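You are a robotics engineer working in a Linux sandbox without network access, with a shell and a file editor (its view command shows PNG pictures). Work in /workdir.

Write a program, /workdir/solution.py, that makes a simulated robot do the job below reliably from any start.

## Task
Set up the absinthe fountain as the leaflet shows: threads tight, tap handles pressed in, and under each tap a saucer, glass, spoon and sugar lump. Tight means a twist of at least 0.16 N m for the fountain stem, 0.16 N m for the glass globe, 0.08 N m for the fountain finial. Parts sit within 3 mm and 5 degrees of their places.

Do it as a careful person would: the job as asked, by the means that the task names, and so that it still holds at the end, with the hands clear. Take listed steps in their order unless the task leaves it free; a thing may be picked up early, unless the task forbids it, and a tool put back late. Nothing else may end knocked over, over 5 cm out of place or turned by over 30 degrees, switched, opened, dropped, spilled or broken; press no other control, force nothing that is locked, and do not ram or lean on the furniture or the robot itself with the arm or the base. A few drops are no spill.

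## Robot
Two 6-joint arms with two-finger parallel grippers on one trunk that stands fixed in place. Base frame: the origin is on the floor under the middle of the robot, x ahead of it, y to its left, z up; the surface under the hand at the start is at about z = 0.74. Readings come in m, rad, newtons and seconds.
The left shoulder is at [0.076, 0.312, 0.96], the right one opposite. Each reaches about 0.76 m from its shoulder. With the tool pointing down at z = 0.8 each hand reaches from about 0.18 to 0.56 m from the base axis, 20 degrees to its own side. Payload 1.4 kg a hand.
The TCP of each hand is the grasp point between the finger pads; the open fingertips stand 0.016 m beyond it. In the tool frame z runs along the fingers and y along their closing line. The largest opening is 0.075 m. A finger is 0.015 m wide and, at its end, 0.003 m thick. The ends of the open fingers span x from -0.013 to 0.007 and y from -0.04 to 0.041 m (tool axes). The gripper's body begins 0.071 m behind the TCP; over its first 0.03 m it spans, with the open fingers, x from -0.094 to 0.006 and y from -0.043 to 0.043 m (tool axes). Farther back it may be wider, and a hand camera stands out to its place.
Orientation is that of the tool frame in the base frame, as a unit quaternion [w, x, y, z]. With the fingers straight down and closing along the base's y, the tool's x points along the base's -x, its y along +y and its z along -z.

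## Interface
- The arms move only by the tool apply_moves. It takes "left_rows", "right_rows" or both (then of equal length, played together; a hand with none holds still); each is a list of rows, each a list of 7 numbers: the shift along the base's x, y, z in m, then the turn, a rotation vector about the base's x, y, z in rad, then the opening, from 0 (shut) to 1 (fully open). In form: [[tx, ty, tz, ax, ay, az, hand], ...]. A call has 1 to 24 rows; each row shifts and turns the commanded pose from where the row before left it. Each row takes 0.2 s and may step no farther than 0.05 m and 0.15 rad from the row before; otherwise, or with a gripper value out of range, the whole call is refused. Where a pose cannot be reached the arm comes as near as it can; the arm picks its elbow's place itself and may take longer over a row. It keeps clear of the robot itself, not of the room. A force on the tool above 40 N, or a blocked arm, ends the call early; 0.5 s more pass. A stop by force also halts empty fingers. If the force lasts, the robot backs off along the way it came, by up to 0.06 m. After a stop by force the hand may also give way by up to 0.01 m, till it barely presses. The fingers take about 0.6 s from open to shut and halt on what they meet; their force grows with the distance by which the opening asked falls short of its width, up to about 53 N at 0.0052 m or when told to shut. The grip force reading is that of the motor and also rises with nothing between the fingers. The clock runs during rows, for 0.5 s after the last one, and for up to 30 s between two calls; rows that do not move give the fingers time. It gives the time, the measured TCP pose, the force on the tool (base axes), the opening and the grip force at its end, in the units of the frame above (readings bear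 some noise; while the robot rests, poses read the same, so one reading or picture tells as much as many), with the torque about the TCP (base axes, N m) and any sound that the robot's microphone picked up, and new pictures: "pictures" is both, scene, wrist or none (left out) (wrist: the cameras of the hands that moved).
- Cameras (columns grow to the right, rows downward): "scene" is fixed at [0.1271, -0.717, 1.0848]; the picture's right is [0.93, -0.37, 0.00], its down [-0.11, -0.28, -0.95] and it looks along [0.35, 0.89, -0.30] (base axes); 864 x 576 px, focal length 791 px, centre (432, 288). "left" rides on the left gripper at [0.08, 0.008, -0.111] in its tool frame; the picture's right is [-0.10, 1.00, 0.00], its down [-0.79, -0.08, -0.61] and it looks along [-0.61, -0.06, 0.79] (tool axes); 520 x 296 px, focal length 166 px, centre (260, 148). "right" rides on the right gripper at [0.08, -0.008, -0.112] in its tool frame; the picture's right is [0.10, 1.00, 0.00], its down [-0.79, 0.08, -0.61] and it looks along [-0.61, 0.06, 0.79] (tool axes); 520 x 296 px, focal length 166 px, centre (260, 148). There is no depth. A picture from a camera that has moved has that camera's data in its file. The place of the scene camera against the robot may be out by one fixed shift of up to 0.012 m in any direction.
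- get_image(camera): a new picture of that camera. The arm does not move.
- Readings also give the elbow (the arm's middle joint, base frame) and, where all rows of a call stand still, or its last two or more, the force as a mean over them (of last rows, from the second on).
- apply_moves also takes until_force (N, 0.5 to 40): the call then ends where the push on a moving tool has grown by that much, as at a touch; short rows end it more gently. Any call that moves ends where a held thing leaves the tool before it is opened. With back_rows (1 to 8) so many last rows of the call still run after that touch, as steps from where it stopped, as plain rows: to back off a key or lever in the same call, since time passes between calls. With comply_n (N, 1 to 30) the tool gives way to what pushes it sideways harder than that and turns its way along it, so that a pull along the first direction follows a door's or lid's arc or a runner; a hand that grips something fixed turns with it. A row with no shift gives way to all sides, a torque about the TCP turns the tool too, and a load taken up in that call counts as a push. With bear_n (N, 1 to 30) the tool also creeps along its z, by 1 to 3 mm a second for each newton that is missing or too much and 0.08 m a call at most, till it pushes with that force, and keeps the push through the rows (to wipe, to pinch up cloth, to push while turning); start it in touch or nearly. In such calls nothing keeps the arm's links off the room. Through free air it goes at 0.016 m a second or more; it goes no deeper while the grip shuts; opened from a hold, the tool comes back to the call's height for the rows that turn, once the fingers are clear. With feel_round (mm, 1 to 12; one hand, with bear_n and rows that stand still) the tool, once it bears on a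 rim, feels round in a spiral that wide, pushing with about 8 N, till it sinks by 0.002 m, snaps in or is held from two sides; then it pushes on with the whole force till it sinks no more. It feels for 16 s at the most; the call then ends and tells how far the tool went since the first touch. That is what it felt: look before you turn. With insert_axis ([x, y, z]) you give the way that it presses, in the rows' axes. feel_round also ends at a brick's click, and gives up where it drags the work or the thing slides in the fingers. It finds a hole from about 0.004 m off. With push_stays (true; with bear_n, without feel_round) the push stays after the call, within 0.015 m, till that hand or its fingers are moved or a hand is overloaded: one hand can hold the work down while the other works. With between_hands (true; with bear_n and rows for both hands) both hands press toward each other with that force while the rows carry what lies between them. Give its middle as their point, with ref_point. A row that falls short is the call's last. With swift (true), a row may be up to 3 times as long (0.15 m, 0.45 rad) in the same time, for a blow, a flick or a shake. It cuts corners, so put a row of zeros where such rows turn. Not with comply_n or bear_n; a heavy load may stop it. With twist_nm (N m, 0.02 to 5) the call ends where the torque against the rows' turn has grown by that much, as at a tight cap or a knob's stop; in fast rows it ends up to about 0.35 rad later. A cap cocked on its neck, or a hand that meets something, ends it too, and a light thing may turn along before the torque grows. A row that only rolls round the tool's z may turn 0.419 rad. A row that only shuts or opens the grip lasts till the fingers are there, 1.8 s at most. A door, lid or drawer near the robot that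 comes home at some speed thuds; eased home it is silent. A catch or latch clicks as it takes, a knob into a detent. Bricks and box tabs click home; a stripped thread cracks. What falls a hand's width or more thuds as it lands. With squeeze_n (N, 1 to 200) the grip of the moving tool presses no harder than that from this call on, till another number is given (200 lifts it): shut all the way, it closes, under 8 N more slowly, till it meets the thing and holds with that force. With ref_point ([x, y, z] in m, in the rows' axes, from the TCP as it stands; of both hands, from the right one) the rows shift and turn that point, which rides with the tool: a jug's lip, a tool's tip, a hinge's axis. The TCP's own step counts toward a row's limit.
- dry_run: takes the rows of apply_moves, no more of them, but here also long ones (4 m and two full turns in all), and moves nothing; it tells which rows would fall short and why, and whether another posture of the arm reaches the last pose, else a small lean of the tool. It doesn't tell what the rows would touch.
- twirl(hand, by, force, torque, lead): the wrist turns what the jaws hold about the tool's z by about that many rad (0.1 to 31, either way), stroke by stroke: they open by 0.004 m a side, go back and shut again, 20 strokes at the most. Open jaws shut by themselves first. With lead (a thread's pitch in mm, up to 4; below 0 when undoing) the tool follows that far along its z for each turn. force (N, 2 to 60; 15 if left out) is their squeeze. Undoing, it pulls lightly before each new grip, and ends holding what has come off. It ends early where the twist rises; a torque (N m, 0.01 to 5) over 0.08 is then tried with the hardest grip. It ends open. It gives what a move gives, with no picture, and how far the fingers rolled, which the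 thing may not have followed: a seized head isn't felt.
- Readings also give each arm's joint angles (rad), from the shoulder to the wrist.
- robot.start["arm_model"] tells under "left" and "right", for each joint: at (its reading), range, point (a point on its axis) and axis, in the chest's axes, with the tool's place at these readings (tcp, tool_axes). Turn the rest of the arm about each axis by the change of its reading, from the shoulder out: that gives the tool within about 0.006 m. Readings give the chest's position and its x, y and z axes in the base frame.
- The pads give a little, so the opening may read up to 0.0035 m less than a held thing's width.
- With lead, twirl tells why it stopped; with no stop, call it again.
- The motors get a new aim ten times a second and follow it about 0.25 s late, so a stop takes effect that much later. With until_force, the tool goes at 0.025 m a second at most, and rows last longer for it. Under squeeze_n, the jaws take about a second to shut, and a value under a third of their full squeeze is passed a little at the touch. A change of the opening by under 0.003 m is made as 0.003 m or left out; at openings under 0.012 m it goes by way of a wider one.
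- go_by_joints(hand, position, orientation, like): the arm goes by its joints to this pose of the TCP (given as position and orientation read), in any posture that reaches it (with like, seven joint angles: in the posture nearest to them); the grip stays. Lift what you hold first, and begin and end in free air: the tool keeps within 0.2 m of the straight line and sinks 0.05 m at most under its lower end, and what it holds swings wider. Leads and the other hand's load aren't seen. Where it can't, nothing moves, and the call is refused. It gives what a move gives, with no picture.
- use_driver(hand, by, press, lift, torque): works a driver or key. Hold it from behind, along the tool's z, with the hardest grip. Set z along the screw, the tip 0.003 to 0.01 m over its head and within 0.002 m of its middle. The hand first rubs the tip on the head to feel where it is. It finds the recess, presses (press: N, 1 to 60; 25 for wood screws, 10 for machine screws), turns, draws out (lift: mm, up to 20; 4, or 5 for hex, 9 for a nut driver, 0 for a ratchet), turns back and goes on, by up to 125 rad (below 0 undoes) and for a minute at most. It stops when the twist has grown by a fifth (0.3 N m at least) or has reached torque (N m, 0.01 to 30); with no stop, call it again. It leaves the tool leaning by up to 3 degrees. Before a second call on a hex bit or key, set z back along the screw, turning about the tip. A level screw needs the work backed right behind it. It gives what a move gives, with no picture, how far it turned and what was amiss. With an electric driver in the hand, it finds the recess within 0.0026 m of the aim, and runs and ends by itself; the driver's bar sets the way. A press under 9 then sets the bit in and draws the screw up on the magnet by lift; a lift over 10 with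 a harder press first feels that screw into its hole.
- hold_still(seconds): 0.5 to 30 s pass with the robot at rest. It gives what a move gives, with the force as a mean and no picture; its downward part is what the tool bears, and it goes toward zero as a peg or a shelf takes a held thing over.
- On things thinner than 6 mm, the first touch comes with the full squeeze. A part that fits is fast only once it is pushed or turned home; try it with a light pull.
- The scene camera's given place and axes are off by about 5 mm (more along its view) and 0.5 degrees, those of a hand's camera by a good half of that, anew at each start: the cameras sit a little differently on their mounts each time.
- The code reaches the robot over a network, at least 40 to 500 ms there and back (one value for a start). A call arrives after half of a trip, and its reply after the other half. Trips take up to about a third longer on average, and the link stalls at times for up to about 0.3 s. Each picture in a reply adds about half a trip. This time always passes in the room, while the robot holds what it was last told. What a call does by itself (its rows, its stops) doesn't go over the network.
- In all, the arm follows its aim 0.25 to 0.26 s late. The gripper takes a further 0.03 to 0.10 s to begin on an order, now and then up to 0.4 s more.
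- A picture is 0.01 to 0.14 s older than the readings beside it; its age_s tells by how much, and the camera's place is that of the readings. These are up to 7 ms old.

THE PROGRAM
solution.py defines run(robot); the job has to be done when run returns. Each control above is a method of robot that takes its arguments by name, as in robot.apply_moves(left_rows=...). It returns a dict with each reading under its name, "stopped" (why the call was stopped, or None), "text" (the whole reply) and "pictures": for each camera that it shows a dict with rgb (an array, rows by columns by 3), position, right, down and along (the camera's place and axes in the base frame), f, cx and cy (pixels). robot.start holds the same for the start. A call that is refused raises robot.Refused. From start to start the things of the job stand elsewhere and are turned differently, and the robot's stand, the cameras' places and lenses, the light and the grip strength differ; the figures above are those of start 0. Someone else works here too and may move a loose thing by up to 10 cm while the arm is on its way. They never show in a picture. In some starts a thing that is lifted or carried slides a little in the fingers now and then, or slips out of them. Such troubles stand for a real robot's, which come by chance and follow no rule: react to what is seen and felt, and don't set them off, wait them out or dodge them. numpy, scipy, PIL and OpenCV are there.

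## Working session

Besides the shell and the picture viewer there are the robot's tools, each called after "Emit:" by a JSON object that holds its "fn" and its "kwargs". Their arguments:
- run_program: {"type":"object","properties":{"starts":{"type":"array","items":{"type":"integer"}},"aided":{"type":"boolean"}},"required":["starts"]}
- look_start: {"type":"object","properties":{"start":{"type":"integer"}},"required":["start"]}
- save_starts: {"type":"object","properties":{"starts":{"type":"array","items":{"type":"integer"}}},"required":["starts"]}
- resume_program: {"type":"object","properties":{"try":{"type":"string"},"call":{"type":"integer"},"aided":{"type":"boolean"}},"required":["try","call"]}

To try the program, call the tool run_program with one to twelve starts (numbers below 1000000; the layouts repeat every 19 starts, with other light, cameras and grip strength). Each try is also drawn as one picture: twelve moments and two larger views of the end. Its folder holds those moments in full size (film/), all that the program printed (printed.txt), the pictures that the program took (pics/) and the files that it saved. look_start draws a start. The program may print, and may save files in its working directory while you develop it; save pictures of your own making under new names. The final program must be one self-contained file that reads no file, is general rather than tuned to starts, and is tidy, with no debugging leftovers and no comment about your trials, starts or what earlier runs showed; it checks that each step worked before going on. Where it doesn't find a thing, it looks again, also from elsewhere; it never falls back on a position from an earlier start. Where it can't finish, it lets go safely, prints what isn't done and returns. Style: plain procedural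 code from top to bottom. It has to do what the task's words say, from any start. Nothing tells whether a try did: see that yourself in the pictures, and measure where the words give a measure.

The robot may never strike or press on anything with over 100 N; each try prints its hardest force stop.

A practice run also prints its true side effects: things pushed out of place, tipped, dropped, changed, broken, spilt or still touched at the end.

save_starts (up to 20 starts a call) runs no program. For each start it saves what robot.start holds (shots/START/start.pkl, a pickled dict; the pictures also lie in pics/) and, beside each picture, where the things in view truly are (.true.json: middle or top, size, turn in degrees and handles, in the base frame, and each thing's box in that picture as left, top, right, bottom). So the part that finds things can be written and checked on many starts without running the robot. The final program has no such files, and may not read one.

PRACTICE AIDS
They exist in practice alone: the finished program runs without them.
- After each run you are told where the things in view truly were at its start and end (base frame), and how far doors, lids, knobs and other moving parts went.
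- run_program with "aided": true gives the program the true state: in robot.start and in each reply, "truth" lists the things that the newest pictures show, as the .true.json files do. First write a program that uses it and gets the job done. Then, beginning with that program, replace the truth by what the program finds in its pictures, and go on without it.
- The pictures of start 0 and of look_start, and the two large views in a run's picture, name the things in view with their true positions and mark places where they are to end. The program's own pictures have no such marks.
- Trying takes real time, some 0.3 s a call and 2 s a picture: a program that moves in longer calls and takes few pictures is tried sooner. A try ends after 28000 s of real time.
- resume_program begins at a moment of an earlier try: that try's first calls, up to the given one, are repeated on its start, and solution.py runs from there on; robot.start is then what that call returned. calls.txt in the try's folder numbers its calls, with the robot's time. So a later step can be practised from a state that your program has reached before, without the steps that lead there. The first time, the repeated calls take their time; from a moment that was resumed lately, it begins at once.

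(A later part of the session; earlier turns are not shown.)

```bash
cd /workdir; cat src/look.py src/calib.py src/survey.py; cat t/dog.sh
```

```text
LEAST_SUPPORT = {"glass": 0.22, "globe": 0.18, "guard": 0.22, "saucer": 0.22, "spoon": 0.26, "handle": 0.17}
SEAT_SUPPORT = {**LEAST_SUPPORT, "spoon": 0.29, "sugar": 0.3, "washer": 0.33}


def look(hand):
    send(hand, [aimed(hand)])
    return snap(hand)


def viewpoint(hand, point, rise, shun=(), skip=(), near=0.12, facing=(), count=6000):
    """Joint angles at which a hand's camera has a clear, near view of a point, or None.

    It looks down by about the angle of rise and across the shunned directions, and keeps off the other arm at the joint angles it faces.
    """
    bearing = np.arctan2(point[1] - 0.3 * SIDE[hand], point[0] - 0.06)
    R = aim(bearing + rng.uniform(-1.5, 1.5, count), rng.uniform(-0.4, 1.9, count), rng.normal(size=count) * 0.6)
    ray = unit(np.c_[rng.uniform(-0.9, 0.9, count), rng.uniform(-0.6, -0.17, count), np.ones(count)]) * near * 4 ** rng.uniform(size=(count, 1))
    T = pose(R, point - (R @ carry(S.mount[hand], ray)[..., None])[..., 0])
    q, reach = solve(hand, T)
    eyes = carry(T, S.mount[hand][:3, 3])
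    ways = unit(eyes - point)
    cost = np.log(norm(ray, axis=1)) + np.abs(np.arcsin(ways[:, 2]) - rise) + 0.6 * norm(ray[:, :2] / ray[:, 2:] + (0, 0.33), axis=1) + 0.3 * posture_cost(q, reach)
    cost += sum(1.2 * np.maximum(ways @ unit(way), 0) ** 2 for way in shun)
    others = [arm_balls(other(hand), angles, gap(other(hand))) for angles in [joints(other(hand)), *facing]]
    skip = (*skip, *[thing.name for thing in S.held.values() if thing])
    order = np.nonzero(reach > 0.02)[0]
    for some in np.array_split(order[np.argsort(cost[order])], len(order) // 160 + 1):
        if len(some):
            line = point + (eyes[some, None] - point) * np.linspace(0.12, 0.9, 20)[:, None]
            sight = np.minimum(room_for(line, 0.0, skip), room_between(line, 0.0, others[0]))
            cost[some] += ramp(sight, 0.018, 0.004)
            some = some[sight > 0.004]
        if len(some):
            balls = arm_balls(hand, q[some], gap(hand))
            some = some[(clearance(hand, q[some]) > 0.025) & (np.min([room_between(balls, RADII, arm) for arm in others], 0) > 0.04)]
        if len(some):
            return q[some[cost[some].argmin()]]
    return None


def resting(thing, shift=0.003):
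    """The guess that a thing rests where it was last seen."""
    tilt, turn = (0.004, 0.03) if thing.parent or thing.kind == "plinth" else (0.01 if thing.pose[:3, 2] @ up() > 0.99 else 0.03, 0.1)
    return guess(thing.shape, thing.pose, doubt(thing.pose, shift, 0.0012, tilt, turn, up()), [thing.name])


def holding(thing, start=None):
    """The guess that a thing is still in the hand, though it may have turned about the closing line and slid down between the pads."""
    start = thing.in_hand if start is None else start
    A, down = np.kron(np.eye(2), start[:3, :3].T), np.r_[0, 0, 0, up() @ tool(thing.hand)[:3, :3] * (1, 0, 1)]
    A[3:, :3] = np.cross(thing.grip.contact, start[:3, :3]).T
    spread = np.diag(np.square([0.015, 0.03, 0.015, 0.0012, 0.0008, 0.0012])) + 0.002 ** 2 * np.outer(down, down)
    return guess(thing.shape, start, A @ spread @ A.T, [thing.name], thing.hand)


def borne_out(thing, result):
    """Whether the newest pictures that show enough of a fitted thing agree with it."""
    shown = result.counts >= 15
    newest = shown & (result.times > result.times[shown].max(initial=0) - 2)
    return not shown.any() or min(result.support, 1.4 * result.each[newest].max()) > LEAST_SUPPORT.get(thing.kind, 0.22)


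def difference(form, a, b):
    """How far apart (m) and how turned (rad) two places of a shape are, leaving out what its symmetry hides."""
    off = inv(a) @ b
    spin, span = np.arctan2(off[1, 0] - off[0, 1], off[0, 0] + off[1, 1]), 2 * np.pi / max(form.folds, 1)
    tilt = np.arccos(np.clip(off[2, 2], -1, 1))
    return norm(carry(off, form.centre) - form.centre), np.hypot(tilt, ((spin + span / 2) % span - span / 2) * (form.folds > 0))


def shift_thing(thing, place):
    """Sets a thing's place, and takes along what is mounted on it."""
    for child in [t for t in S.things.values() if t.parent is thing]:
        shift_thing(child, place @ inv(thing.pose) @ child.pose)
    thing.pose = place


def check_place(thing, views, shift=0.003):
    """Fits a resting thing anew; a finial on its lid is found by the lid."""
    thing = thing.parent if thing.kind == "finial" and thing.parent else thing
    result = fit([resting(thing, shift)], views, (shift + 0.001, shift, 0.002, 0.001, 0.0005, 0.0003))
    note("place", thing, result, views)  # dev
    if borne_out(thing, result):
        shift_thing(thing, result.place)
    elif not (thing.parent and GLASS in thing.shape.paints):
        lose(family(thing)[-1], "is not where it was")


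def check_neighbours(thing, views):
    """Makes sure that the larger loose parts round a thing are still where they were."""
    for each in list(S.things.values()):
        loose = each.kind in HOLDS and not (each in family(thing) or each.parent or each.hand or each.absent)
        if loose and each.shape.size > 0.03 and (thing.name, each.name) not in S.doubted and norm(horizontal(middle(each) - middle(thing))) < 0.25:
            result = fit([resting(each)], views, (0.004, 0.002, 0.001, 0.0005))
            if result.counts.max() >= 30 and result.each[result.counts >= 30].max() < (0.22 if each.kind == "glass" else 0.17):
                note("neighbour", each, result, views)  # dev
                S.doubted.add((thing.name, each.name))
                lose(each, "has been moved")


def hold_scan(thing, views):
    """Likely ways for a thing to sit in the fingers after it has turned and slid, each with how far-fetched it is."""
    contact, down = carry(thing.in_hand, thing.grip.contact), -unit(up() @ tool(thing.hand)[:3, :3] * (1, 0, 1))
    turns = np.linspace(-1, 1, 2 * int(np.clip(thing.shape.size / 0.0025, 12, 24)) + 1) * (0.75 if thing.kind == "sugar" else 1.3)
    axes = [EY] + [0.6 * thing.in_hand[:3, 2]] * (thing.kind == "bar")
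    side = np.linspace(-1, 1, 41) * min(0.04, thing.shape.size)
    slides = np.stack(np.meshgrid(side, 0, side, indexing="ij"), -1)[:, 0]
    starts = [turn_about(contact, turn * axis) @ thing.in_hand for axis in axes for turn in turns]
    sums = np.array([sum(edge_scores(view, thing.shape, view.tools[thing.hand] @ start, slides @ view.tools[thing.hand][:3, :3].T, 70)
                         for view in views) for start in starts])
    odd = 0.3 * norm(slides, axis=-1) + 1.5 * norm(slides - np.maximum(slides @ down, 0)[..., None] * down, axis=-1)
    odd = odd + 0.03 * np.abs(np.tile(turns, len(axes)))[:, None, None]
    scores = sums[:, 0] / (sums[:, 1] + 3000) - 0.6 * odd
    peaks = np.argwhere(scores == ndimage.maximum_filter(scores, 5))
    return [(shifted(starts[k], slides[i, j]), odd[k, i, j]) for k, i, j in peaks[np.argsort(-scores[tuple(peaks.T)])[:6]]]


def check_hold(thing, views):
    """Finds how a thing sits in the hand."""
    grip, contact = thing.grip, carry(thing.in_hand, thing.grip.contact)
    result = fit([holding(thing)], views, (0.005, 0.003, 0.002, 0.001, 0.0005, 0.0003), 0.002)
    note("hold", thing, result, views)  # dev
    loosened, plain = abs(gap(thing.hand) - grip.width) > 0.0006, len(views) > 1 or thing.shape.size > 0.04
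    if loosened or result.support < (0.6 if plain else 0.33):
        tries = [(fit([holding(thing, start)], views, (0.003, 0.002, 0.001, 0.0005, 0.0003), 0.002), odd) for start, odd in hold_scan(thing, views)]
        merit, best = max(((t.support * min(1, t.counts.sum() / 40) - odd, t) for t, odd in tries), key=lambda pair: pair[0])
        if merit > (1.05 if loosened else 1.12 if plain else 1.25) * max(result.support, 0.33 * (result.counts.sum() < 25)) + 0.01:
            note("hold again", thing, best, views)  # dev
            result = best
    thing.in_hand, grip.contact, grip.width = result.place, carry(inv(result.place), contact), gap(thing.hand)
    grip.opening = min(max(grip.opening, grip.width + 0.007), MAX_GAP)


def glance(point, count, height=None, skip=()):
    """New pictures of a point from several sides; the hands keep clear of whatever may stand round it up to a height."""
    views, ways = [], []
    hands = sorted(HANDS, key=lambda hand: (bool(S.held[hand]), abs(point[1] - 0.3 * SIDE[hand])))
    for rise in np.resize([0.8, 1.2, 0.6] if height else [0.4, 0.8], count):
        add_thing("unknown", KEEP_OFF, pose(S.table[:3, :3], point + (height or 0) * up())).absent = not height
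        goals = ((hand, viewpoint(hand, point, rise, ways, ["unknown", *skip], 0.18 if height else 0.14)) for hand in hands)
        hand, goal = next(((hand, goal) for hand, goal in goals if goal is not None), (None, None))
        del S.things["unknown"]
        path = hand and plan_route(hand, goal, 0.028)
        if path is not None:
            go(hand, path)
            views.append(look(hand))
            ways.append(views[-1].pose[:3, 3] - point)
    return views


def seat_scan(thing, views, reach):
    """The place at which a thing shows best if it has been turned on its seat, and shifted within a reach."""
    side, span = np.arange(-reach, reach + 0.001, 0.002), 2 * np.pi / thing.shape.folds if thing.shape.folds else 0.0
    shifts = np.stack(np.meshgrid(side, side), -1).reshape(-1, 2) @ S.table[:3, :2].T
    places = thing.pose @ pose(axis_turn(2, np.linspace(-span / 2, span / 2, int(span * thing.shape.size / 0.003) + 1)))
    sums = np.array([sum((edge_scores(view, thing.shape, place, shifts, 100) for view in views), np.zeros((2, len(shifts)))) for place in places])
    S.fields.clear()
    turn, shift = np.unravel_index((sums[:, 0] / (sums[:, 1] + 3000)).argmax(), (len(places), len(shifts)))
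    return shifted(places[turn], shifts[shift])


def find_bar(bar):
    """Finds how the tap bar is turned on the stem, and gives the pictures that show it."""
    views = glance(middle(bar), 3, skip=[t.name for t in S.things.values() if family(t)[-1] is family(bar)[-1]])
    shift_thing(bar, seat_scan(bar, views, 0.0))
    check_place(bar, views, 0.002)
    return views


def relocate(thing):
    """Looks for a lost thing round its last place, and then farther and farther off."""
    spot, views, thing.sought = carry(inv(S.table), middle(thing))[:2], [], False
    members = [t.name for t in S.things.values() if family(t)[-1] is thing]
    for hand in HANDS:
        if not S.held[hand]:
            park(hand)
    for reach in (0.12, 0.25, 1.3)[min(thing.misses // 2, 2):]:
        low, high = np.clip([spot - reach, spot + reach], -TABLE_HALF - 0.02, TABLE_HALF + 0.02)
        xs, ys = (np.linspace(a, b, 2 * int(np.ceil((b - a) / 0.26)) + 1)[1::2] for a, b in zip(low, high))
        for y, x in product(ys, xs):
            views += glance(carry(S.table, np.array([x, y, 0.02])), 4 if reach < 0.2 else 2, min(2 * thing.shape.size, 0.15) - 0.02, members)
        for thorough in (False, True):
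            result = search(thing.kind, views, low, high, members, thorough)
            S.fields.clear()
            result and note("found %.2f" % result.score, thing, result, best_views(views, carry(result.start, thing.shape.centre), 8))  # dev
            if result and result.score > 1.3 * LEAST_SUPPORT.get(thing.kind, 0.22):
                shift_thing(thing, min(like_places(thing.shape, result.place), key=lambda place: norm(place - thing.pose)))
                thing.lost, thing.absent, thing.misses = False, False, thing.misses + 1
                if "bar" in members[1:]:
                    find_bar(S.things["bar"])
                return
    thing.lost, thing.absent = False, True
CAMERA_AXES = [[-0.0976, 0.9952, 0.0], [-0.7868, -0.0772, -0.6123], [-0.6094, -0.0598, 0.7906]]
CAMERA_PLACE = (0.080, 0.0079, -0.1115)
USUAL_FLEX = rad([0.0, 0.042, 0.025, 0.32, 0.62, 0.35])


def nominal_mount(hand):
    s = SIDE[hand]
    u, _, vt = np.linalg.svd(np.array(CAMERA_AXES).T * [[s, 1, 1], [1, s, s], [s, 1, 1]])
    return pose(u @ vt, np.multiply(CAMERA_PLACE, (1, s, 1)))


def snap(hand):
    """A new picture of a hand's camera, with all that is needed to place it."""
    picture = S.robot.get_image(camera=hand)["pictures"][hand]
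    view = Bag(hand=hand, rgb=np.asarray(picture["rgb"], np.uint8), f=picture["f"], read=read_joints(hand), gap=gap(hand),
               centre=np.array([picture["cx"], picture["cy"]]) - 0.5, torque=borne_torque(hand),
               time=S.now["clock"], gaps={h: gap(h) for h in HANDS}, facing=read_joints(other(hand)),
               facing_torque=borne_torque(other(hand)))
    place_view(view)
    prepare(view)
    return view


def place_view(view, play=0.0):
    view.q = view.read + S.offset[view.hand] + S.flex[view.hand] * view.torque + play
    view.tool = fk(view.hand, view.q)
    view.pose = view.tool @ S.mount[view.hand]
    partner = other(view.hand)
    q = view.facing + S.offset[partner] + S.flex[partner] * view.facing_torque
    view.tools = {view.hand: view.tool, partner: fk(partner, q)}
    view.arm = np.c_[arm_balls(partner, q, 0), RADII][np.r_[:ARM_COUNT, -7:0]]


def project(view, points):
    """Pixels and depths of points in the base frame."""
    local = (points - view.pose[:3, 3]) @ view.pose[:3, :3]
    return local[..., :2] / np.maximum(local[..., 2:], 1e-3) * view.f + view.centre, local[..., 2]


def camera_rays(view, pixels):
    return unit(np.concatenate([(pixels - view.centre) / view.f, np.ones(np.shape(pixels)[:-1] + (1,))], -1))


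def describe(view):
    grey = (255 * (cv2.cvtColor(view.rgb, cv2.COLOR_RGB2GRAY) / 255) ** 0.7).astype(np.uint8)
    sift = cv2.SIFT_create(900, contrastThreshold=0.015, enable_precise_upscale=True)
    spots, looks = sift.detectAndCompute(grey, cv2.erode(1 - view.mask, np.ones((9, 9))))
    view.spots = camera_rays(view, np.array([k.pt for k in spots]))
    view.sizes = np.array([k.size for k in spots])
    view.looks = np.sqrt(looks / looks.sum(1, keepdims=True))


def match_views(views):
    """Pairs of like spots, as rows of view, spot, view, spot."""
    pairs = []
    for i, a in enumerate(views):
        for j, b in enumerate(views[:i]):
            likeness = a.looks @ b.looks.T
            best = likeness.argmax(1)
            top = np.partition(likeness, -2, 1)[:, -2:]
            ia = np.nonzero((1 - top[:, 1] < 0.62 * (1 - top[:, 0])) & (likeness.argmax(0)[best] == np.arange(len(best))))[0]
            pairs.append(np.c_[np.full(len(ia), i), ia, np.full(len(ia), j), best[ia]])
    return np.concatenate(pairs)


def ray_miss(a, b, base):
    return (np.cross(a, b) * base).sum(1) / np.sqrt((np.cross(base, a) ** 2 + np.cross(base, b) ** 2).sum(1) + 1e-7)


def calibrate(views, pairs, mount_terms=None):
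    """Finds joint offsets, joint flex and camera mounts that make the rays of matched spots meet."""
    count = len(views)
    first = np.cumsum([0] + [len(v.spots) for v in views])
    spots, sizes = np.concatenate([v.spots for v in views]), np.concatenate([v.sizes for v in views])
    ia, ib = first[pairs[:, 0]] + pairs[:, 1], first[pairs[:, 2]] + pairs[:, 3]
    uses = np.bincount(np.r_[ia, ib])
    noise = (0.25 + 0.035 * (sizes[ia] + sizes[ib])) / views[0].f * np.sqrt(spots[ia, 2] * spots[ib, 2])
    spread = np.r_[np.tile(np.r_[rad([2.0, 0.3, 0.3, 3, 3, 3]), 0.2 * USUAL_FLEX + 1e-6, [rad(0.3)] * 3, 0.003, 0.003, 0.005], 2),
                   np.tile(rad([0.04, 0.04, 0.05, 0.08, 0.08, 0.08]), count)]
    x = np.zeros(len(spread))
    for k, hand in enumerate(HANDS):
        change = inv(nominal_mount(hand)) @ S.mount[hand]
        x[18 * k:18 * k + 18] = np.r_[S.offset[hand], S.flex[hand] - USUAL_FLEX, rotvec(change[:3, :3]), change[:3, 3]]
    for tolerance in [40, 30, 20, 15, 10, 7, 5, 4, 3, 2, 2, 2, 2, 2, 0]:
        for k, hand in enumerate(HANDS):
            own = x[18 * k:18 * k + 18]
            S.offset[hand], S.flex[hand] = own[:6].copy(), USUAL_FLEX + own[6:12]
            S.mount[hand] = nominal_mount(hand) @ pose(rot(own[12:15]), own[15:])
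        chain = np.zeros((count, 6, len(x)))
        for i, v in enumerate(views):
            place_view(v, x[36 + 6 * i:42 + 6 * i])
            J, k = jacobian(v.hand, v.q, v.pose[:3, 3]), 18 * HANDS.index(v.hand)
            chain[i, :, k:k + 18] = np.c_[J, J * v.torque, np.kron(np.eye(2), v.pose[:3, :3])]
            chain[i, :, 36 + 6 * i:42 + 6 * i] = J
        poses = np.array([v.pose for v in views])
        a = np.einsum("nij,nj->ni", poses[pairs[:, 0], :3, :3], spots[ia])
        b = np.einsum("nij,nj->ni", poses[pairs[:, 2], :3, :3], spots[ib])
        base = poses[pairs[:, 0], :3, 3] - poses[pairs[:, 2], :3, 3]
        miss = ray_miss(a, b, base)
        if tolerance == 0:
            break
        shifts = np.stack([ray_miss(a, b, base + 1e-6 * e) - miss for e in np.eye(3)], 1) * 1e6
        turns_a = np.stack([ray_miss(a + 1e-6 * np.cross(e, a), b, base) - miss for e in np.eye(3)], 1) * 1e6
        turns_b = -turns_a - np.cross(base, shifts)
        weight = 1 / (1 + (miss / noise / tolerance) ** 2) / noise / np.sqrt((uses[ia] + uses[ib]) / 2) / max(1, tolerance / 6)
        columns = np.c_[6 * pairs[:, :1] + np.arange(6), 6 * pairs[:, 2:3] + np.arange(6)]
        J = sparse.csr_matrix(((np.c_[turns_a, shifts, turns_b, -shifts] * weight[:, None]).ravel(), columns.ravel(),
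                               12 * np.arange(len(miss) + 1)), shape=(len(miss), 6 * count))
        chain = chain.reshape(6 * count, -1)
        H = chain.T @ (J.T @ J).toarray() @ chain + np.diag(spread ** -2.0)
        g = chain.T @ (J.T @ (miss * weight)) + x / spread ** 2
        for k, hand in enumerate(HANDS):
            if mount_terms:
                span = slice(18 * k + 12, 18 * k + 18)
                information, measured = mount_terms[hand]
                H[span, span] += information
                g[span] += information @ (x[span] - measured)
        x -= np.linalg.solve(H, g)
    S.calibration = Bag(x=x, doubt=np.linalg.inv(H)[:36, :36])
    return np.abs(miss) < 2.5 * noise
TABLE_Z = 0.74
SURVEY = {
    "left": [(0.32, 0.40, 0.93, 10, 100, 10), (0.34, 0.50, 0.95, -50, 90, -40), (0.42, 0.61, 0.95, -30, 50, -30),
             (0.40, 0.68, 0.94, 30, 70, 20), (0.45, 0.58, 0.94, 40, 60, -20), (0.32, 0.58, 1.15, 10, 50, 60),
             (0.38, 0.56, 0.93, -10, 40, -10), (0.30, 0.49, 0.93, -10, 55, -70), (0.45, 0.30, 0.93, 30, 45, -40),
             (0.45, 0.33, 0.93, -60, 90, 50), (0.45, 0.11, 0.93, -60, 45, 20), (0.35, 0.11, 0.93, 0, 65, -10),
             (0.35, 0.19, 1.15, 0, 50, 50), (0.36, 0.15, 0.93, 40, 35, 70), (0.42, 0.10, 0.93, -60, 90, -50)],
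    "right": [(0.34, -0.35, 0.95, 90, 85, 60), (0.40, -0.38, 0.93, 60, 40, 20), (0.45, -0.28, 0.93, 70, 95, -50),
              (0.41, -0.01, 1.15, 50, 55, -100), (0.39, 0.11, 0.93, 60, 75, -70), (0.43, 0.15, 1.05, 20, 35, -50),
              (0.38, 0.10, 0.93, 60, 40, -100), (0.40, -0.02, 0.93, 40, 70, 20), (0.29, 0.01, 0.95, -40, 90, -30),
              (0.37, 0.11, 0.93, 50, 75, 50), (0.36, -0.03, 0.95, 10, 45, 70), (0.40, -0.20, 0.93, 50, 40, 60),
              (0.46, -0.10, 0.93, 0, 62, 0), (0.46, -0.26, 0.93, 0, 62, 0), (0.33, -0.22, 0.93, 0, 85, 0)]}


def rest_joints(hand):
    return solve(hand, pose(aim(rad(35) * SIDE[hand], rad(75)), (0.27, 0.47 * SIDE[hand], 1.03)))[0]


def park(hand):
    """Takes an arm to its place of rest, after the other one if that is in its way."""
    for each in (hand, other(hand), hand):
        if np.abs(joints(each) - rest_joints(each)).max() > 0.1 and (each == hand or not S.held[each]):
            find_aim(each)
            path = plan_route(each, rest_joints(each), 0.02)
            if path is None:
                continue
            go(each, path)
        if each == hand:
            return
    raise Trouble(f"no clear way for the {hand} arm")


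def begin(robot):
    S.robot, S.now, S.things, S.fields, S.adrift = robot, robot.start, {}, {}, set()
    for hand in HANDS:
        S.offset[hand], S.flex[hand], S.mount[hand] = np.zeros(6), USUAL_FLEX.copy(), nominal_mount(hand)
        S.held[hand], S.sag[hand], S.gap[hand], S.aim[hand] = None, np.zeros(6), gap(hand), fk(hand, read_joints(hand))
    add_thing("table", shape(block((150, -1500, 0), (1500, 1500, 1000 * TABLE_Z), GREY)), np.eye(4))
    add_thing("unknown", shape(block((200, -1500, 700), (1500, 1500, 885), GREY), block((560, -1500, 700), (1500, 1500, 1020), GREY)), np.eye(4))


def survey():
    """Looks over the table from many sides and calibrates both arms from those pictures."""
    views = []
    park("right")
    for hand in HANDS:
        for k, (x, y, z, *angles) in enumerate(SURVEY[hand]):
            S.gap[hand] = MAX_GAP * (k % 2)
            travel(hand, solve(hand, pose(aim(*rad(angles)), (x, y, z)))[0], 1.05, 0.012)
            send(hand, [aimed(hand)] * 2)
            views.append(snap(hand))
            describe(views[-1])
        park(hand)
    calibrate(views, match_views(views))
    return views
#!/bin/bash
# ends any practice program of mine (cwd under /workdir/runs) that has computed for over 1700 s
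while true; do
  for p in $(pgrep -u $(id -u) python); do
    case "$d" in /workdir/runs/*) t=$(ps -o times= -p $p 2>/dev/null); if [ -n "$t" ] && [ "$t" -gt 1700 ]; then echo "$(date) killed $p $d" >> /workdir/t/dog.log; kill $p; fi;; esac
  done
  sleep 30
done
```

```bash
cd /workdir; cat src/find.py src/seats.py; cat src/parts.py | head -95
```

```text
PAINTED = {GOLD: GOLD, WOOD: WOOD, RED: RED, BLUE: BLUE, BLACK: BLACK, WHITE: WHITE, STEEL: WHITE}


def on_table(x, y, yaw, rest):
    return S.table @ pose(axis_turn(2, yaw), np.stack(np.broadcast_arrays(x, y, 0), -1)) @ rest


def up():
    return S.table[:3, 2]


def horizontal(vector):
    return vector - (vector @ up()) * up()


def middle(thing):
    return carry(world_pose(thing), thing.shape.centre)


def height_over_table(thing):
    """How high the lowest of a thing is over the table, leaving out what hangs over its edge."""
    points = carry(inv(S.table) @ thing.pose, thing.shape.links[:, 0])
    return points[(np.abs(points[:, :2]) < TABLE_HALF - 0.005).all(1), 2].min(initial=points[:, 2].max())


def height_doubt(form, place):
    """How unsure the height of a resting thing is; much more so if what it would rest on lies beyond the table's edge."""
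    points = carry(inv(S.table) @ place, form.links[:, 0])
    return 0.006 if (np.abs(points[points[:, 2] < 0.002, :2]) > TABLE_HALF - 0.003).any() else 0.0013


def grid_over(low, high, step):
    return [np.arange(a, b + step / 2, step) for a, b in zip(low, high)]


def level_warp(view, image, xs, ys, height):
    """What a picture shows at the cells of a level grid over the table, and how far ahead these lie."""
    M = (inv(view.pose) @ S.table)[:3] @ np.array([[xs[1] - xs[0], 0, xs[0]], [0, ys[1] - ys[0], ys[0]], [0, 0, height], [0, 0, 1]])
    H = np.array([[view.f, 0, view.centre[0]], [0, view.f, view.centre[1]], [0, 0, 1]]) @ M
    depth = np.float32(M[2, 0] * np.arange(len(xs)) + M[2, 2]) + np.float32(M[2, 1] * np.arange(len(ys)))[:, None]
    return cv2.warpPerspective(image, H, (len(xs), len(ys)), flags=cv2.INTER_LINEAR | cv2.WARP_INVERSE_MAP), depth


def cover(mask, view, piece, place):
    pixels, depth = project(view, carry(place @ piece.place, piece.skin[::len(piece.skin) // 500 + 1, :3]))
    if (depth > 0.02).sum() > 3:
        outline = cv2.convexHull(np.int32(pixels[depth > 0.02].round()))
        cv2.polylines(cv2.fillConvexPoly(mask, outline, 1), [outline], True, 1, 3)
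    return mask


def open_view(view, paint=None, skip=()):
    """The pixels that show neither an arm nor a known thing of that paint."""
    mask = view.mask.copy()
    pixels, depth = project(view, view.arm[:, :3])
    for (u, v), d, r in zip(pixels[depth > 0.05], depth[depth > 0.05], view.arm[depth > 0.05, 3]):
        cv2.circle(mask, (int(u), int(v)), int(r / d * view.f), 1, -1)
    for thing in S.things.values():
        for piece in thing.shape.pieces:
            if thing.name not in skip and not thing.lost and paint is not None and PAINTED.get(piece.material) == paint:
                cover(mask, view, piece, place_in(view, thing))
    return np.float32(mask == 0)


def paint_layers(views, paint, xs, ys, heights, skip):
    """For each height, how well the pictures agree that the cells of a grid have that paint."""
    sums = np.zeros((len(heights), len(ys), len(xs), 2), np.float32)
    leaflet = S.things.get("leaflet")
    board = inv(leaflet.pose @ leaflet.shape.pieces[0].place) @ S.table if leaflet else np.eye(4)
    behind = [board[0, 0] * xs + board[0, 1] * ys[:, None] + board[0, 2] * height + board[0, 3] > 0 for height in heights]
    for view in views:
        free = open_view(view, paint, skip)
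        screen = cover(np.zeros_like(free), view, leaflet.shape.pieces[0], leaflet.pose) if leaflet else 0 * free
        image = np.dstack([np.float32(likeness(view, np.float32(view.rgb), paint)) * free, free, screen])
        for total, height, far in zip(sums, heights, behind):
            seen, depth = level_warp(view, image, xs, ys, height)
            total += seen[..., :2] * ((depth > 0.04) * (1 - far * seen[..., 2]) / (depth * depth + 0.02))[..., None]
    return sums[..., 0] / (sums[..., 1] + 4)


def yaws_of(form, rest, step):
    upright = rest[2, 2] > 0.999
    if upright and form.folds == 0:
        return np.zeros(1)
    span = 2 * np.pi / (form.folds if upright else 1)
    return np.linspace(0, span, int(np.clip(span * form.size / step, 6, 72)), endpoint=False)


def best_cells(scores, yaws, xs, ys, rest, apart, count):
    """The places at the highest peaks of scores that are given for each yaw and cell."""
    top = scores.max(0)
    rows, columns = np.nonzero(top == ndimage.maximum_filter(top, 2 * int(apart / (xs[1] - xs[0])) + 1))
    found = []
    for k in np.argsort(-top[rows, columns])[:count]:
        i, j = rows[k], columns[k]
        found.append((float(top[i, j]), on_table(xs[j], ys[i], yaws[scores[:, i, j].argmax()], rest)))
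    return found


def paint_scan(form, rest, views, low, high, skip=()):
    """Likely places of a shape on the table, going by its colours."""
    cell = np.clip(form.size / 22, 0.003, 0.007)
    xs, ys = grid_over(low - form.size / 2, high + form.size / 2, cell)
    side = np.arange(-int(form.size / cell) - 4, int(form.size / cell) + 5) * cell
    flat = np.stack(np.meshgrid(side, side), -1).reshape(-1, 2)
    yaws = yaws_of(form, rest, 2.2 * cell)
    scores = np.zeros((len(yaws), len(ys), len(xs)), np.float32)
    heights = carry(rest, form.skin)[:, 2]
    shown = form.normals @ rest[2, :3] > -0.3
    paints = {PAINTED[m] for m in set(form.paints) if m in PAINTED and (form.paints == m).mean() > 0.03}
    for paint in paints:
        pieces = [p for p in form.pieces if PAINTED.get(p.material) == paint]
        own = shown & np.isin(form.paints, [p.material for p in pieces])
        levels = np.unique(np.round(np.percentile(heights[own], (15, 40, 65, 90)) / 0.003)) * 0.003
        away = np.array([pieces_distance(pieces, carry(inv(rest), np.c_[flat, np.full(len(flat), z)])) for z in levels])
        inside, around = away < 0.53 * cell, (away > 1.3 * cell) & (away < 3.7 * cell)
        masks = np.float32(inside / inside.sum() - 0.8 * around / around.sum()).reshape(len(levels), len(side), -1)
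        for layer, mask in zip(paint_layers(views, paint, xs, ys, levels, skip), masks):
            for score, yaw in zip(scores, yaws):
                turn = cv2.getRotationMatrix2D((len(side) // 2,) * 2, -np.degrees(yaw), 1)
                score += cv2.filter2D(layer, -1, cv2.warpAffine(mask, turn, mask.shape)) / len(paints)
    scores[:, :, (xs < low[0]) | (xs > high[0])] = -1
    scores[:, (ys < low[1]) | (ys > high[1])] = -1
    return best_cells(scores, yaws, xs, ys, rest, min(form.size / 2, 0.02), 5)


def edge_field(view):
    """For eight directions, how much more of an edge each pixel is near than its surroundings are; last, if it is in view."""
    if id(view) not in S.fields:
        image = cv2.GaussianBlur(np.float32(view.rgb), (0, 0), 0.6)
        gx, gy = cv2.Sobel(image, -1, 1, 0) / 8, cv2.Sobel(image, -1, 0, 1) / 8
        xx, yy, xy, light = (cv2.transform(x, THIRDS[None]) for x in (gx * gx, gy * gy, gx * gy, image))
        free, fields = open_view(view), []
        strength = free * (xx + yy) / (xx + yy + (0.5 * view.grain + 0.03 * (light + 20)) ** 2)
        for angle in np.float32(np.arange(8) * np.pi / 4):
            along = np.square(np.square(0.5 + ((xx - yy) * np.cos(angle) + 2 * xy * np.sin(angle)) / (2 * (xx + yy) + 1e-6)))
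            near = cv2.GaussianBlur(cv2.dilate(strength * along, np.ones((3, 3))), (0, 0), 1.05)
            fields.append(near - 0.8 * cv2.blur(near, (19, 19)))
        S.fields[id(view)] = view, np.int8(100 * free * np.array(fields + [free]))
    return S.fields[id(view)][1]


def edge_scores(view, form, place, shifts, most=40):
    """How well a picture shows a shape's edges when it is shifted from a place, and how much of them it could show."""
    edges = edges_in(view, form, place, most=most)
    if len(edges.points) <= 8:
        return np.zeros((2,) + shifts.shape[:-1])
    pixels = project(view, edges.points + shifts[..., None, :])[0]
    u, v = np.moveaxis(np.clip(np.rint(pixels), 0, 2 * view.centre).astype(int), -1, 0)
    turn = np.rint(np.arctan2(edges.across[:, 1], edges.across[:, 0]) * 8 / np.pi).astype(int) % 8
    return np.array([edge_field(view)[turn, v, u].sum(-1), edge_field(view)[8, v, u].sum(-1)])


def edge_scan(form, rest, views, low, high, skip=()):
    """Likely places of a shape on the table, going by its edges."""
    step = np.clip(form.size / 10, 0.002, 0.004)
    xs, ys = grid_over(low, high, step)
    yaws = yaws_of(form, rest, 2.5 * step)
    scores, weights = np.zeros((2, len(yaws), len(ys), len(xs)), np.float32)
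    tiles = [(rows, columns) for rows in np.array_split(np.arange(len(ys)), int(np.ptp(ys) / 0.075) + 1)
             for columns in np.array_split(np.arange(len(xs)), int(np.ptp(xs) / 0.075) + 1)]
    centres = [carry(on_table(xs[c].mean(), ys[r].mean(), 0, rest), form.centre) for r, c in tiles]
    chosen = [best_views(views, centre, 7) for centre in centres]
    for view in views:
        own = [tile for tile, some in zip(tiles, chosen) if any(v is view for v in some)]
        for (rows, columns), k in product(own, range(len(yaws))):
            x, y = xs[columns], ys[rows]
            shifts = np.stack(np.meshgrid(x - x.mean(), y - y.mean()), -1) @ S.table[:3, :2].T
            score, weight = edge_scores(view, form, on_table(x.mean(), y.mean(), yaws[k], rest), shifts)
            scores[k][np.ix_(rows, columns)] += score
            weights[k][np.ix_(rows, columns)] += weight
    return best_cells(scores / (weights + 4000), yaws, xs, ys, rest, min(form.size / 2, 0.02), 5)


def best_views(views, point, count):
    """Near pictures that show a point from different sides."""
    shown = [v for v in views if in_picture(v, *project(v, point), 12) and not behind_hand(v, point)[0]]
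    ways = np.array([v.pose[:3, 3] - point for v in shown]).reshape(-1, 3)
    cost, chosen = np.log(norm(ways, axis=1)), []
    if "leaflet" in S.things and shown:
        cost += 2 * blocked(opaque(SHAPES["leaflet"], S.things["leaflet"].pose, -0.005), point + ways, point)
    for _ in range(min(count, len(shown))):
        k = cost.argmin()
        chosen.append(shown[k])
        cost += 0.4 * np.exp((unit(ways) @ unit(ways[k]) - 1) / 0.05)
        cost[k] = np.inf
    return chosen


def paint_agreement(form, place, views, skip=(), hand=None):
    """The share of a shape's visible skin that has the right colour in the pictures."""
    shares, weights = [0.5], [1e-3]
    for view in views:
        seen = place if hand is None else view.tools[hand] @ place
        points, eye = carry(seen, form.skin), view.pose[:3, 3]
        facing = (unit(eye - points) * (form.normals @ seen[:3, :3].T)).sum(1)
        kept = np.nonzero((facing > 0.4) & in_picture(view, *project(view, points)) & np.isin(form.paints, (GOLD, WOOD, RED, WHITE)))[0]
        kept = kept[::len(kept) // 120 + 1]
        screens = opaque(form, seen) + screens_before(view, carry(seen, form.centre), form.size, skip)
        kept = kept[~blocked(screens, points[kept], eye) & ~behind_arm(view, points[kept])]
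        for material in set(form.paints[kept]):
            own = kept[form.paints[kept] == material]
            shares.append(likeness(view, lookup(view.rgb, project(view, points[own])[0][None])[0].astype(np.float32), material).mean())
            weights.append(len(own))
    return np.average(shares, weights=weights)


def intrusion(form, place, skip):
    """How deep a shape at a place would lie in the known things."""
    points = carry(place, form.skin[::3])
    if any(t.shape is form and t.name not in skip and not t.lost and norm(middle(t) - carry(place, form.centre)) < 0.7 * form.size for t in S.things.values()):
        return form.size
    return max(-room_for(points, 0.0, skip), 0)


def confirm(form, start, views, skip=(), shift=0.008):
    """Fits a shape that rests on the table to the pictures, and scores how well it explains them."""
    views = best_views(views, carry(start, form.centre), 8)
    ranges = [r for r in (0.008, 0.006, 0.004, 0.003, 0.002) if r <= shift] + [0.001, 0.0005]
    tilt = 0.01 if start[:3, 2] @ up() > 0.99 else 0.03
    result = fit([guess(form, start, doubt(start, shift, height_doubt(form, start), tilt, 0.3, up()), skip)], views, ranges)
    result.paint = paint_agreement(form, result.place, views, skip)
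    result.score = result.support * (1 if GLASS in form.paints else 0.5 + result.paint) * ramp(intrusion(form, result.place, skip), 0.012, 0.005)
    return result


def find_table(views):
    """Finds the table's outline in a picture from above that is put together from the views."""
    xs, ys = grid_over((0.05, -0.7), (0.98, 1.15), 0.004)
    layers = []
    for view in views:
        seen, depth = level_warp(view, np.dstack([np.log(view.rgb * view.balance + 10), open_view(view)]), xs, ys, 0)
        layers.append(np.where((seen[..., 3:] > 0.99) & (np.abs(depth[..., None] - 0.3) < 0.25), seen[..., :3], 9).astype(np.float16))
    layers = np.sort(layers, 0)
    top = np.float32(np.take_along_axis(layers, (layers < 9).sum(0, keepdims=True) // 2, 0)[0])
    change = top - np.median(top[(np.abs(ys + 0.1) < 0.2)][:, np.abs(xs - 0.5) < 0.2], (0, 1))
    like = np.float32(np.exp(-change.var(2) / 0.04 ** 2 - change.mean(2) ** 2 / 0.5 ** 2))
    beyond = (np.abs(np.stack(np.meshgrid(*grid_over(-TABLE_HALF - 0.12, TABLE_HALF + 0.12, 0.004)), -1)) - TABLE_HALF).max(-1)
    mask = np.float32(-np.sign(beyond) * (np.abs(beyond) < 0.018))
    yaws = rad(np.arange(-10, 10.1, 0.5))
    turns = [cv2.getRotationMatrix2D((mask.shape[1] / 2, mask.shape[0] / 2), -np.degrees(yaw), 1) for yaw in yaws]
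    scores = np.array([cv2.filter2D(like, -1, cv2.warpAffine(mask, turn, mask.shape[::-1]), borderType=cv2.BORDER_CONSTANT) for turn in turns])
    start = best_cells(scores, yaws, xs, ys, np.eye(4), 0.05, 1)[0][1]
    S.table = fit([guess(TABLE, start, doubt(start, 0.01, 0.01, 0.02, 0.02))], views, (0.01, 0.008, 0.006, 0.004, 0.003, 0.002, 0.001, 0.001)).place


def search(kind, views, low, high, skip=(), thorough=False):
    """The best fit of a kind of thing within a part of the table, or None."""
    form = SHAPES[kind]
    scan = edge_scan if thorough or kind in ("glass", "guard", "sugar", "globe") else paint_scan
    sought, rests = BALL if kind == "globe" else form, form.rests[:None if thorough else form.usual]
    proposals = sorted((p for rest in (BALL.rests if sought is BALL else rests) for p in scan(sought, rest, views, low, high, skip)), key=lambda p: -p[0])
    starts = [start for value, start in proposals if value > 0.5 * proposals[0][0] and intrusion(sought, start, skip) < 0.02][:4 + 3 * thorough]
    results = sorted((confirm(sought, start, views, skip) for start in starts), key=lambda r: -r.score)
    if results and any(rest[2, 2] < 0.9 for rest in rests):
        spots = [carry(inv(S.table) @ r.place, sought.centre)[:2] for r in results[:1 + (sought is BALL)]]
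        results = [] if sought is BALL else results
        for spot, rest in product(spots, rests):
            near = edge_scan(form, rest, views, spot - form.size / 4, spot + form.size / 4, skip)
            results += [confirm(form, start, views, skip, 0.004) for value, start in near[:2] if value > 0.7 * near[0][0]]
    return max(results, key=lambda r: r.score, default=None)


def level_table(views):
    """Sets the table's plane by the heights at which the things on it are seen."""
    rows = []
    for thing in [t for t in S.things.values() if t.kind in ("plinth", "saucer", "lid", "dish", "holder", "rack", "washer stand", "bar stand", "guard")]:
        result = fit([guess(thing.shape, thing.pose, doubt(thing.pose, 0.004, 0.005, 0.01, 0.03, up()), [thing.name])],
                     best_views(views, middle(thing), 12), (0.003, 0.002, 0.001, 0.0005))
        thing.pose = result.place
        x, y, z = carry(inv(S.table), result.place[:3, 3])
        rows.append(np.array([1, x, y, z]) / np.sqrt(result.spread[5, 5] + 0.0005 ** 2))
    rows = np.r_[rows, np.diag([100, 200, 200, 0])]
    lift, along_x, along_y = np.linalg.lstsq(rows[:, :3], rows[:, 3])[0]
    S.table = S.table @ pose(rot([along_y, -along_x, 0]), (0, 0, lift))
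def fitting(mouth, stop=0, slack=((0, 0),), thread=0.0, start=0.0, turns=0.0, bear=1.0, push=0.0, feels=True, drop=None, turn=0.06, leeway=1.65):
    """How a part meets its seat, in mm over it: where it first engages and how far it goes down freely.

    Slack lists tilts (rad) and further heights at which it may be let go. Thread is the twist (N m) that it needs, start the turn (rad)
    after which it stands by itself, turns how many it takes at least, and bear the push (N) that keeps the work still while it is turned.
    Push is the force (N) that presses it home, a part that feels has to find a hole or a pin, drop is the height at which a part that
    nothing guides is centred and let go, turn is how askew (rad) it may sit, and leeway how much more is let pass at the last look,
    when redoing it has become a risk.
    """
    return Bag(mouth=mouth / 1000, stop=stop / 1000, slack=[(tilt, lift / 1000) for tilt, lift in slack], thread=thread, start=start,
               turns=turns, bear=bear, push=push, feels=feels, drop=drop and drop / 1000, turn=turn, leeway=leeway)


FITTINGS = {
    "stem": fitting(13, 5, thread=0.16, start=1.0, turns=3),
    "bar": fitting(30, turn=0.04),
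    "washer": fitting(11.6, slack=((0, 1), (0, 3), (0, 5))),
    "globe": fitting(8.6, 4, thread=0.16, start=1.0, turns=2),
    "handle": fitting(13.7, 4, push=23, turn=0.052, leeway=1.2),
    "guard": fitting(119.5, slack=((0, 2), (0, 4), (0, 7), (0, 10)), drop=0.5),
    "finial": fitting(8.6, 4.5, thread=0.08, turns=5.4, bear=19),
    "crowned lid": fitting(7.6),
    "saucer": fitting(5, slack=((0, 0), (0, 2)), feels=False),
    "glass": fitting(14, feels=False, drop=2.5, leeway=1.55),
    "spoon": fitting(0, feels=False, drop=1.2, leeway=1.4),
    "sugar": fitting(0, slack=((0, 0), (0.2, 1), (-0.2, 1)), feels=False, drop=1.2, leeway=1.15),
}


def family(thing):
    """A thing and all that it is mounted on."""
    return [thing] + family(thing.parent) if thing else []


def seat_site(thing, parent, seat):
    how = FITTINGS[thing.kind]
    skip = tuple(t.name for t in family(parent) + [t for t in S.things.values() if t.parent is parent and t.kind in ("washer", "guard")])
    return site(thing.shape, shifted(parent.pose @ seat, how.stop * up()), how.mouth - how.stop + 0.012, skip, how.start, how.slack, how.push)
GOLD, STEEL, GLASS, WHITE, WOOD, RED, BLUE, BLACK, GREY = range(9)
ALONG_X = (0, 90, 0)
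FINGER_CORNERS = [(x, y, z) for z, back, thick in ((16, -9, 3), (-40, -60, 19), (-52, -94, 24), (-68, -94, 24))
                  for x in (6, back) for y in (0, thick)]
FINGERS = {side: shape(hull(np.multiply(FINGER_CORNERS, (1, side, 1)), GREY)) for side in (1, -1)}
HAND_BODY = shape(block((-94, -45, -100), (4, 45, -66), GREY), rod(32, -170, -100, GREY, at(-44)))


def hand_parts(opening):
    return [(form, at(y=500 * side * opening)) for side, form in FINGERS.items()] + [(HAND_BODY, np.eye(4))]


def tap(side):
    turn = at(turn=(0, 0, 90 - 90 * side))
    return [rod(4.9, 15, 79, GOLD, turn @ at(z=9.2, turn=ALONG_X)),
            lathe([(0, 0), (7.4, 0), (9.3, 3), (9.3, 22.4), (5.8, 22.4), (4.8, 21.4), (4.8, 8), (0, 8)], GOLD, turn @ at(86)),
            rod(3, 93, 111, GOLD, turn @ at(z=9.5, turn=ALONG_X)),
            rod(3, -1, 11, GOLD, turn @ at(111, 0, 9.2, (0, 135, 0))),
            rod(3, -11.8, 3, GOLD, turn @ at(118))]


def edgeless(piece):
    piece.links = piece.links[:0]
    return piece


def part(*pieces, folds=0, mass=0.0, balance=None, rests=((0, 0, 0),), falls=()):
    """A kind of thing, upright as it is assembled.

    Folds counts its like turns about the upright (0: round), and balance is the height of its centre of weight in mm.
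    Rests are the ways it lies on the table, each a tilt and a spin in degrees and the height of its support in mm.
    Falls are the tilts at which it may lie only after it has been dropped.
    """
    form = shape(*pieces, folds=folds, mass=mass, rests=[], usual=len(rests))
    form.weight_at = form.skin.mean(0) if balance is None else balance / 1000 * EZ
    for tilt, spin, height in [*rests, *[(tilt, 90, 0) for tilt in falls]]:
        turned = at(turn=(0, tilt, 0)) @ at(turn=(0, 0, spin))
        low = carry(turned, form.links[:, 0])[:, 2].min()
        form.rests.append(pose(p=np.r_[-carry(turned, form.centre)[:2], height / 1000 - low]) @ turned)
    return form


SHAPES = {
    "leaflet": part(block((0, -210, 0), (2, 210, 304), WHITE, at(z=1, turn=(0, 30, 0))),
                    edgeless(block((2, -210, 0), (192, 210, 1), GREY)),
                    edgeless(hull([(x, y, z) for x, z in ((4, 0), (124, 208), (192, 0)) for y in (-126, 126)], GREY)), folds=1),
    "plinth": part(block((-175, -62.5, 0), (175, 62.5, 20), WHITE),
                   lathe([(0, 20), (3.7, 20), (3.7, 30.5), (2.9, 31.5), (2.9, 33), (0, 33)], GOLD),
                   *[lathe([(36.2, 15), (37.2, 15), (37.2, 20), (36.2, 20)], STEEL, at(x), solid=False) for x in (-118, 118)],
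                   folds=2),
    "stem": part(lathe([(4.4, 0), (22.9, 0), (22.9, 5), (15.7, 10), (10.9, 18), (8.9, 30), (9.2, 50), (13.4, 70), (15.5, 90),
                        (13.3, 110), (9.9, 135), (8.5, 160), (8.3, 190), (14.4, 200), (14.4, 210), (4.2, 210), (4.2, 237), (3, 240),
                        (0, 240), (0, 14), (4.4, 14)], GOLD), mass=0.46, balance=96, rests=((0, 0, 0), (92.4, 0, 0))),
    "bar": part(lathe([(5.2, 0), (15.5, 0), (17.8, 3.5), (17.8, 15), (16.3, 18.4), (5.2, 18.4)], GOLD), *tap(1), *tap(-1),
                folds=2, mass=0.19, rests=((0, 0, 19.7),), falls=(43, 90, 180)),
    "bar stand": part(block((-60, -23.5, 0), (60, 23.5, 15.3), WOOD), rod(15.8, 15.3, 31.5, WOOD), folds=2),
    "washer": part(lathe([(5.4, 0), (15.9, 0), (15.9, 3), (5.4, 3)], RED), mass=0.003, rests=((0, 0, 16), (0, 0, 0))),
    "washer stand": part(lathe([(0, 0), (21.8, 0), (21.8, 6), (8.7, 6), (8.7, 16), (4, 16), (4, 23), (0, 23)], WOOD)),
    "globe": part(lathe([(5, 0), (25, 0), (25, 4), (21, 7), (29, 16), (0, 16), (0, 12), (5, 12)], GOLD),
                  lathe([(30, 16), (43.5, 30), (53.5, 52), (55.5, 72), (50.5, 98), (40, 116), (31.5, 129), (33, 140), (30, 140),
                         (28, 128), (37.5, 114.5), (47.3, 97), (51.7, 72), (49.3, 53), (39.5, 32), (28, 20)], GLASS, inside_from=8),
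                  mass=0.43, balance=52, rests=((0, 0, 0), (66, 0, 0)), falls=(58, 75, 84, 93, 101, 112, 180)),
    "handle": part(lathe([(0, 0), (3.7, 0), (4.5, 1), (4.5, 13.7), (7.9, 13.7), (7.9, 17), (0, 17)], GOLD),
                   block((-10.8, -2.7, 17), (10.8, 2.7, 35), BLACK), folds=2, mass=0.015, rests=((105, 90, 0), (0, 0, 4.3))),
    "holder": part(block((-51.5, -20, 0), (51.5, 20, 18), WOOD), folds=2),
    "guard": part(lathe([(0, 0), (25, 0), (25, 3), (2.9, 4.5), (2.9, 101), (6.7, 101), (6.7, 112.6), (0, 112.6)], STEEL), mass=0.06,
                  falls=(99.5,)),
    "lid": part(lathe([(0, 0), (27.8, 0), (27.8, 7.6), (36.2, 7.6), (36.2, 15.6), (28, 21.5), (14, 26.6), (2.2, 28), (2.2, 36.6),
                       (0, 36.6)], GOLD), mass=0.14, falls=(150,)),
    "finial": part(lathe([(2.4, 0), (9.1, 0), (9.1, 3.2), (6.6, 7), (10.8, 12.2), (10.8, 22.5), (4.7, 30), (0, 33), (0, 10),
                          (2.4, 10)], GOLD), mass=0.04, rests=((90, 0, 0), (0, 0, 0))),
    "saucer": part(lathe([(0, 0), (34.5, 0), (35.5, 5), (50, 15.6), (48.6, 17.8), (33.5, 7.5), (32.5, 4.3), (0, 4.3)], WHITE),
                   lathe([(50, 15.6), (52.3, 15.6), (52.3, 18.2), (48.6, 18.2)], BLUE), mass=0.12, falls=(180,)),
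    "glass": part(lathe([(0, 0), (31, 0), (31, 2.5), (10, 7), (7.5, 12), (7.5, 27), (11, 35), (19.5, 43), (22, 55), (19.7, 65), (28, 81),
                         (34.5, 126), (32.5, 126), (25, 80), (15, 60), (0, 42)], GLASS, inside_from=12), mass=0.21, balance=58,
                  falls=(88.2, 180)),
    "spoon": part(slab([(47.5, 0), (19.7, 21), (-27.4, 21), (-42.7, 4.6), (-42.7, -4.6), (-27.4, -21), (19.7, -21)], 0, 2, STEEL),
                  slab([(-40, 4.6), (-108, 6.6), (-111.3, 3), (-111.3, -3), (-108, -6.6), (-40, -4.6)], 0, 2, STEEL),
                  folds=1, mass=0.025, rests=((0, 0, 12), (0, 0, 0))),
    "rack": part(block((40, -75, 0), (50, 75, 12), WOOD), block((-50, -75, 0), (-40, 75, 12), WOOD),
                 block((-42, -8, 0), (42, 8, 4), WOOD), folds=2),
    "sugar": part(block((-7.8, -7.8, 0), (7.8, 7.8, 16), WHITE), folds=4, mass=0.004, rests=((0, 0, 4), (0, 0, 0))),
    "dish": part(lathe([(0, 0), (34.4, 0), (39, 7.5), (37, 8.2), (32.6, 4), (0, 4)], STEEL)),
}
SHAPES["crowned lid"] = part(*SHAPES["lid"].pieces, Bag(**{**vars(SHAPES["finial"].pieces[0]), "place": at(z=28)}), mass=0.18,
                             falls=(126,))
BALL = part(lathe([(56 * np.sin(a), 56 - 56 * np.cos(a)) for a in np.linspace(0, np.pi, 13)], GLASS), rests=((0, 0, 0), (0, 0, 13)))
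KEEP_OFF = shape(block((-130, -130, -200), (130, 130, 0), GREY))
TABLE_HALF = np.array([0.25, 0.6])
TABLE = shape(block((-250, -600, -30), (250, 600, 0), GREY))
SURROUNDINGS = shape(block((-250, -1300, -300), (250, 600, 0), GREY), block((252, -1500, -300), (600, 1500, 900), GREY),
                     block((-250, -1300, 0), (250, -680, 200), GREY),
                     *[block((x, start, low), (260, end, high), GREY) for start, end in ((-1500, -520), (-40, 1500))
                       for x, low, high in ((198, 94, 126), (222, 126, 900))],
                     block((165, -65, 126), (260, 0, 900), GREY), block((185, -40, 495), (260, 1500, 900), GREY))
```

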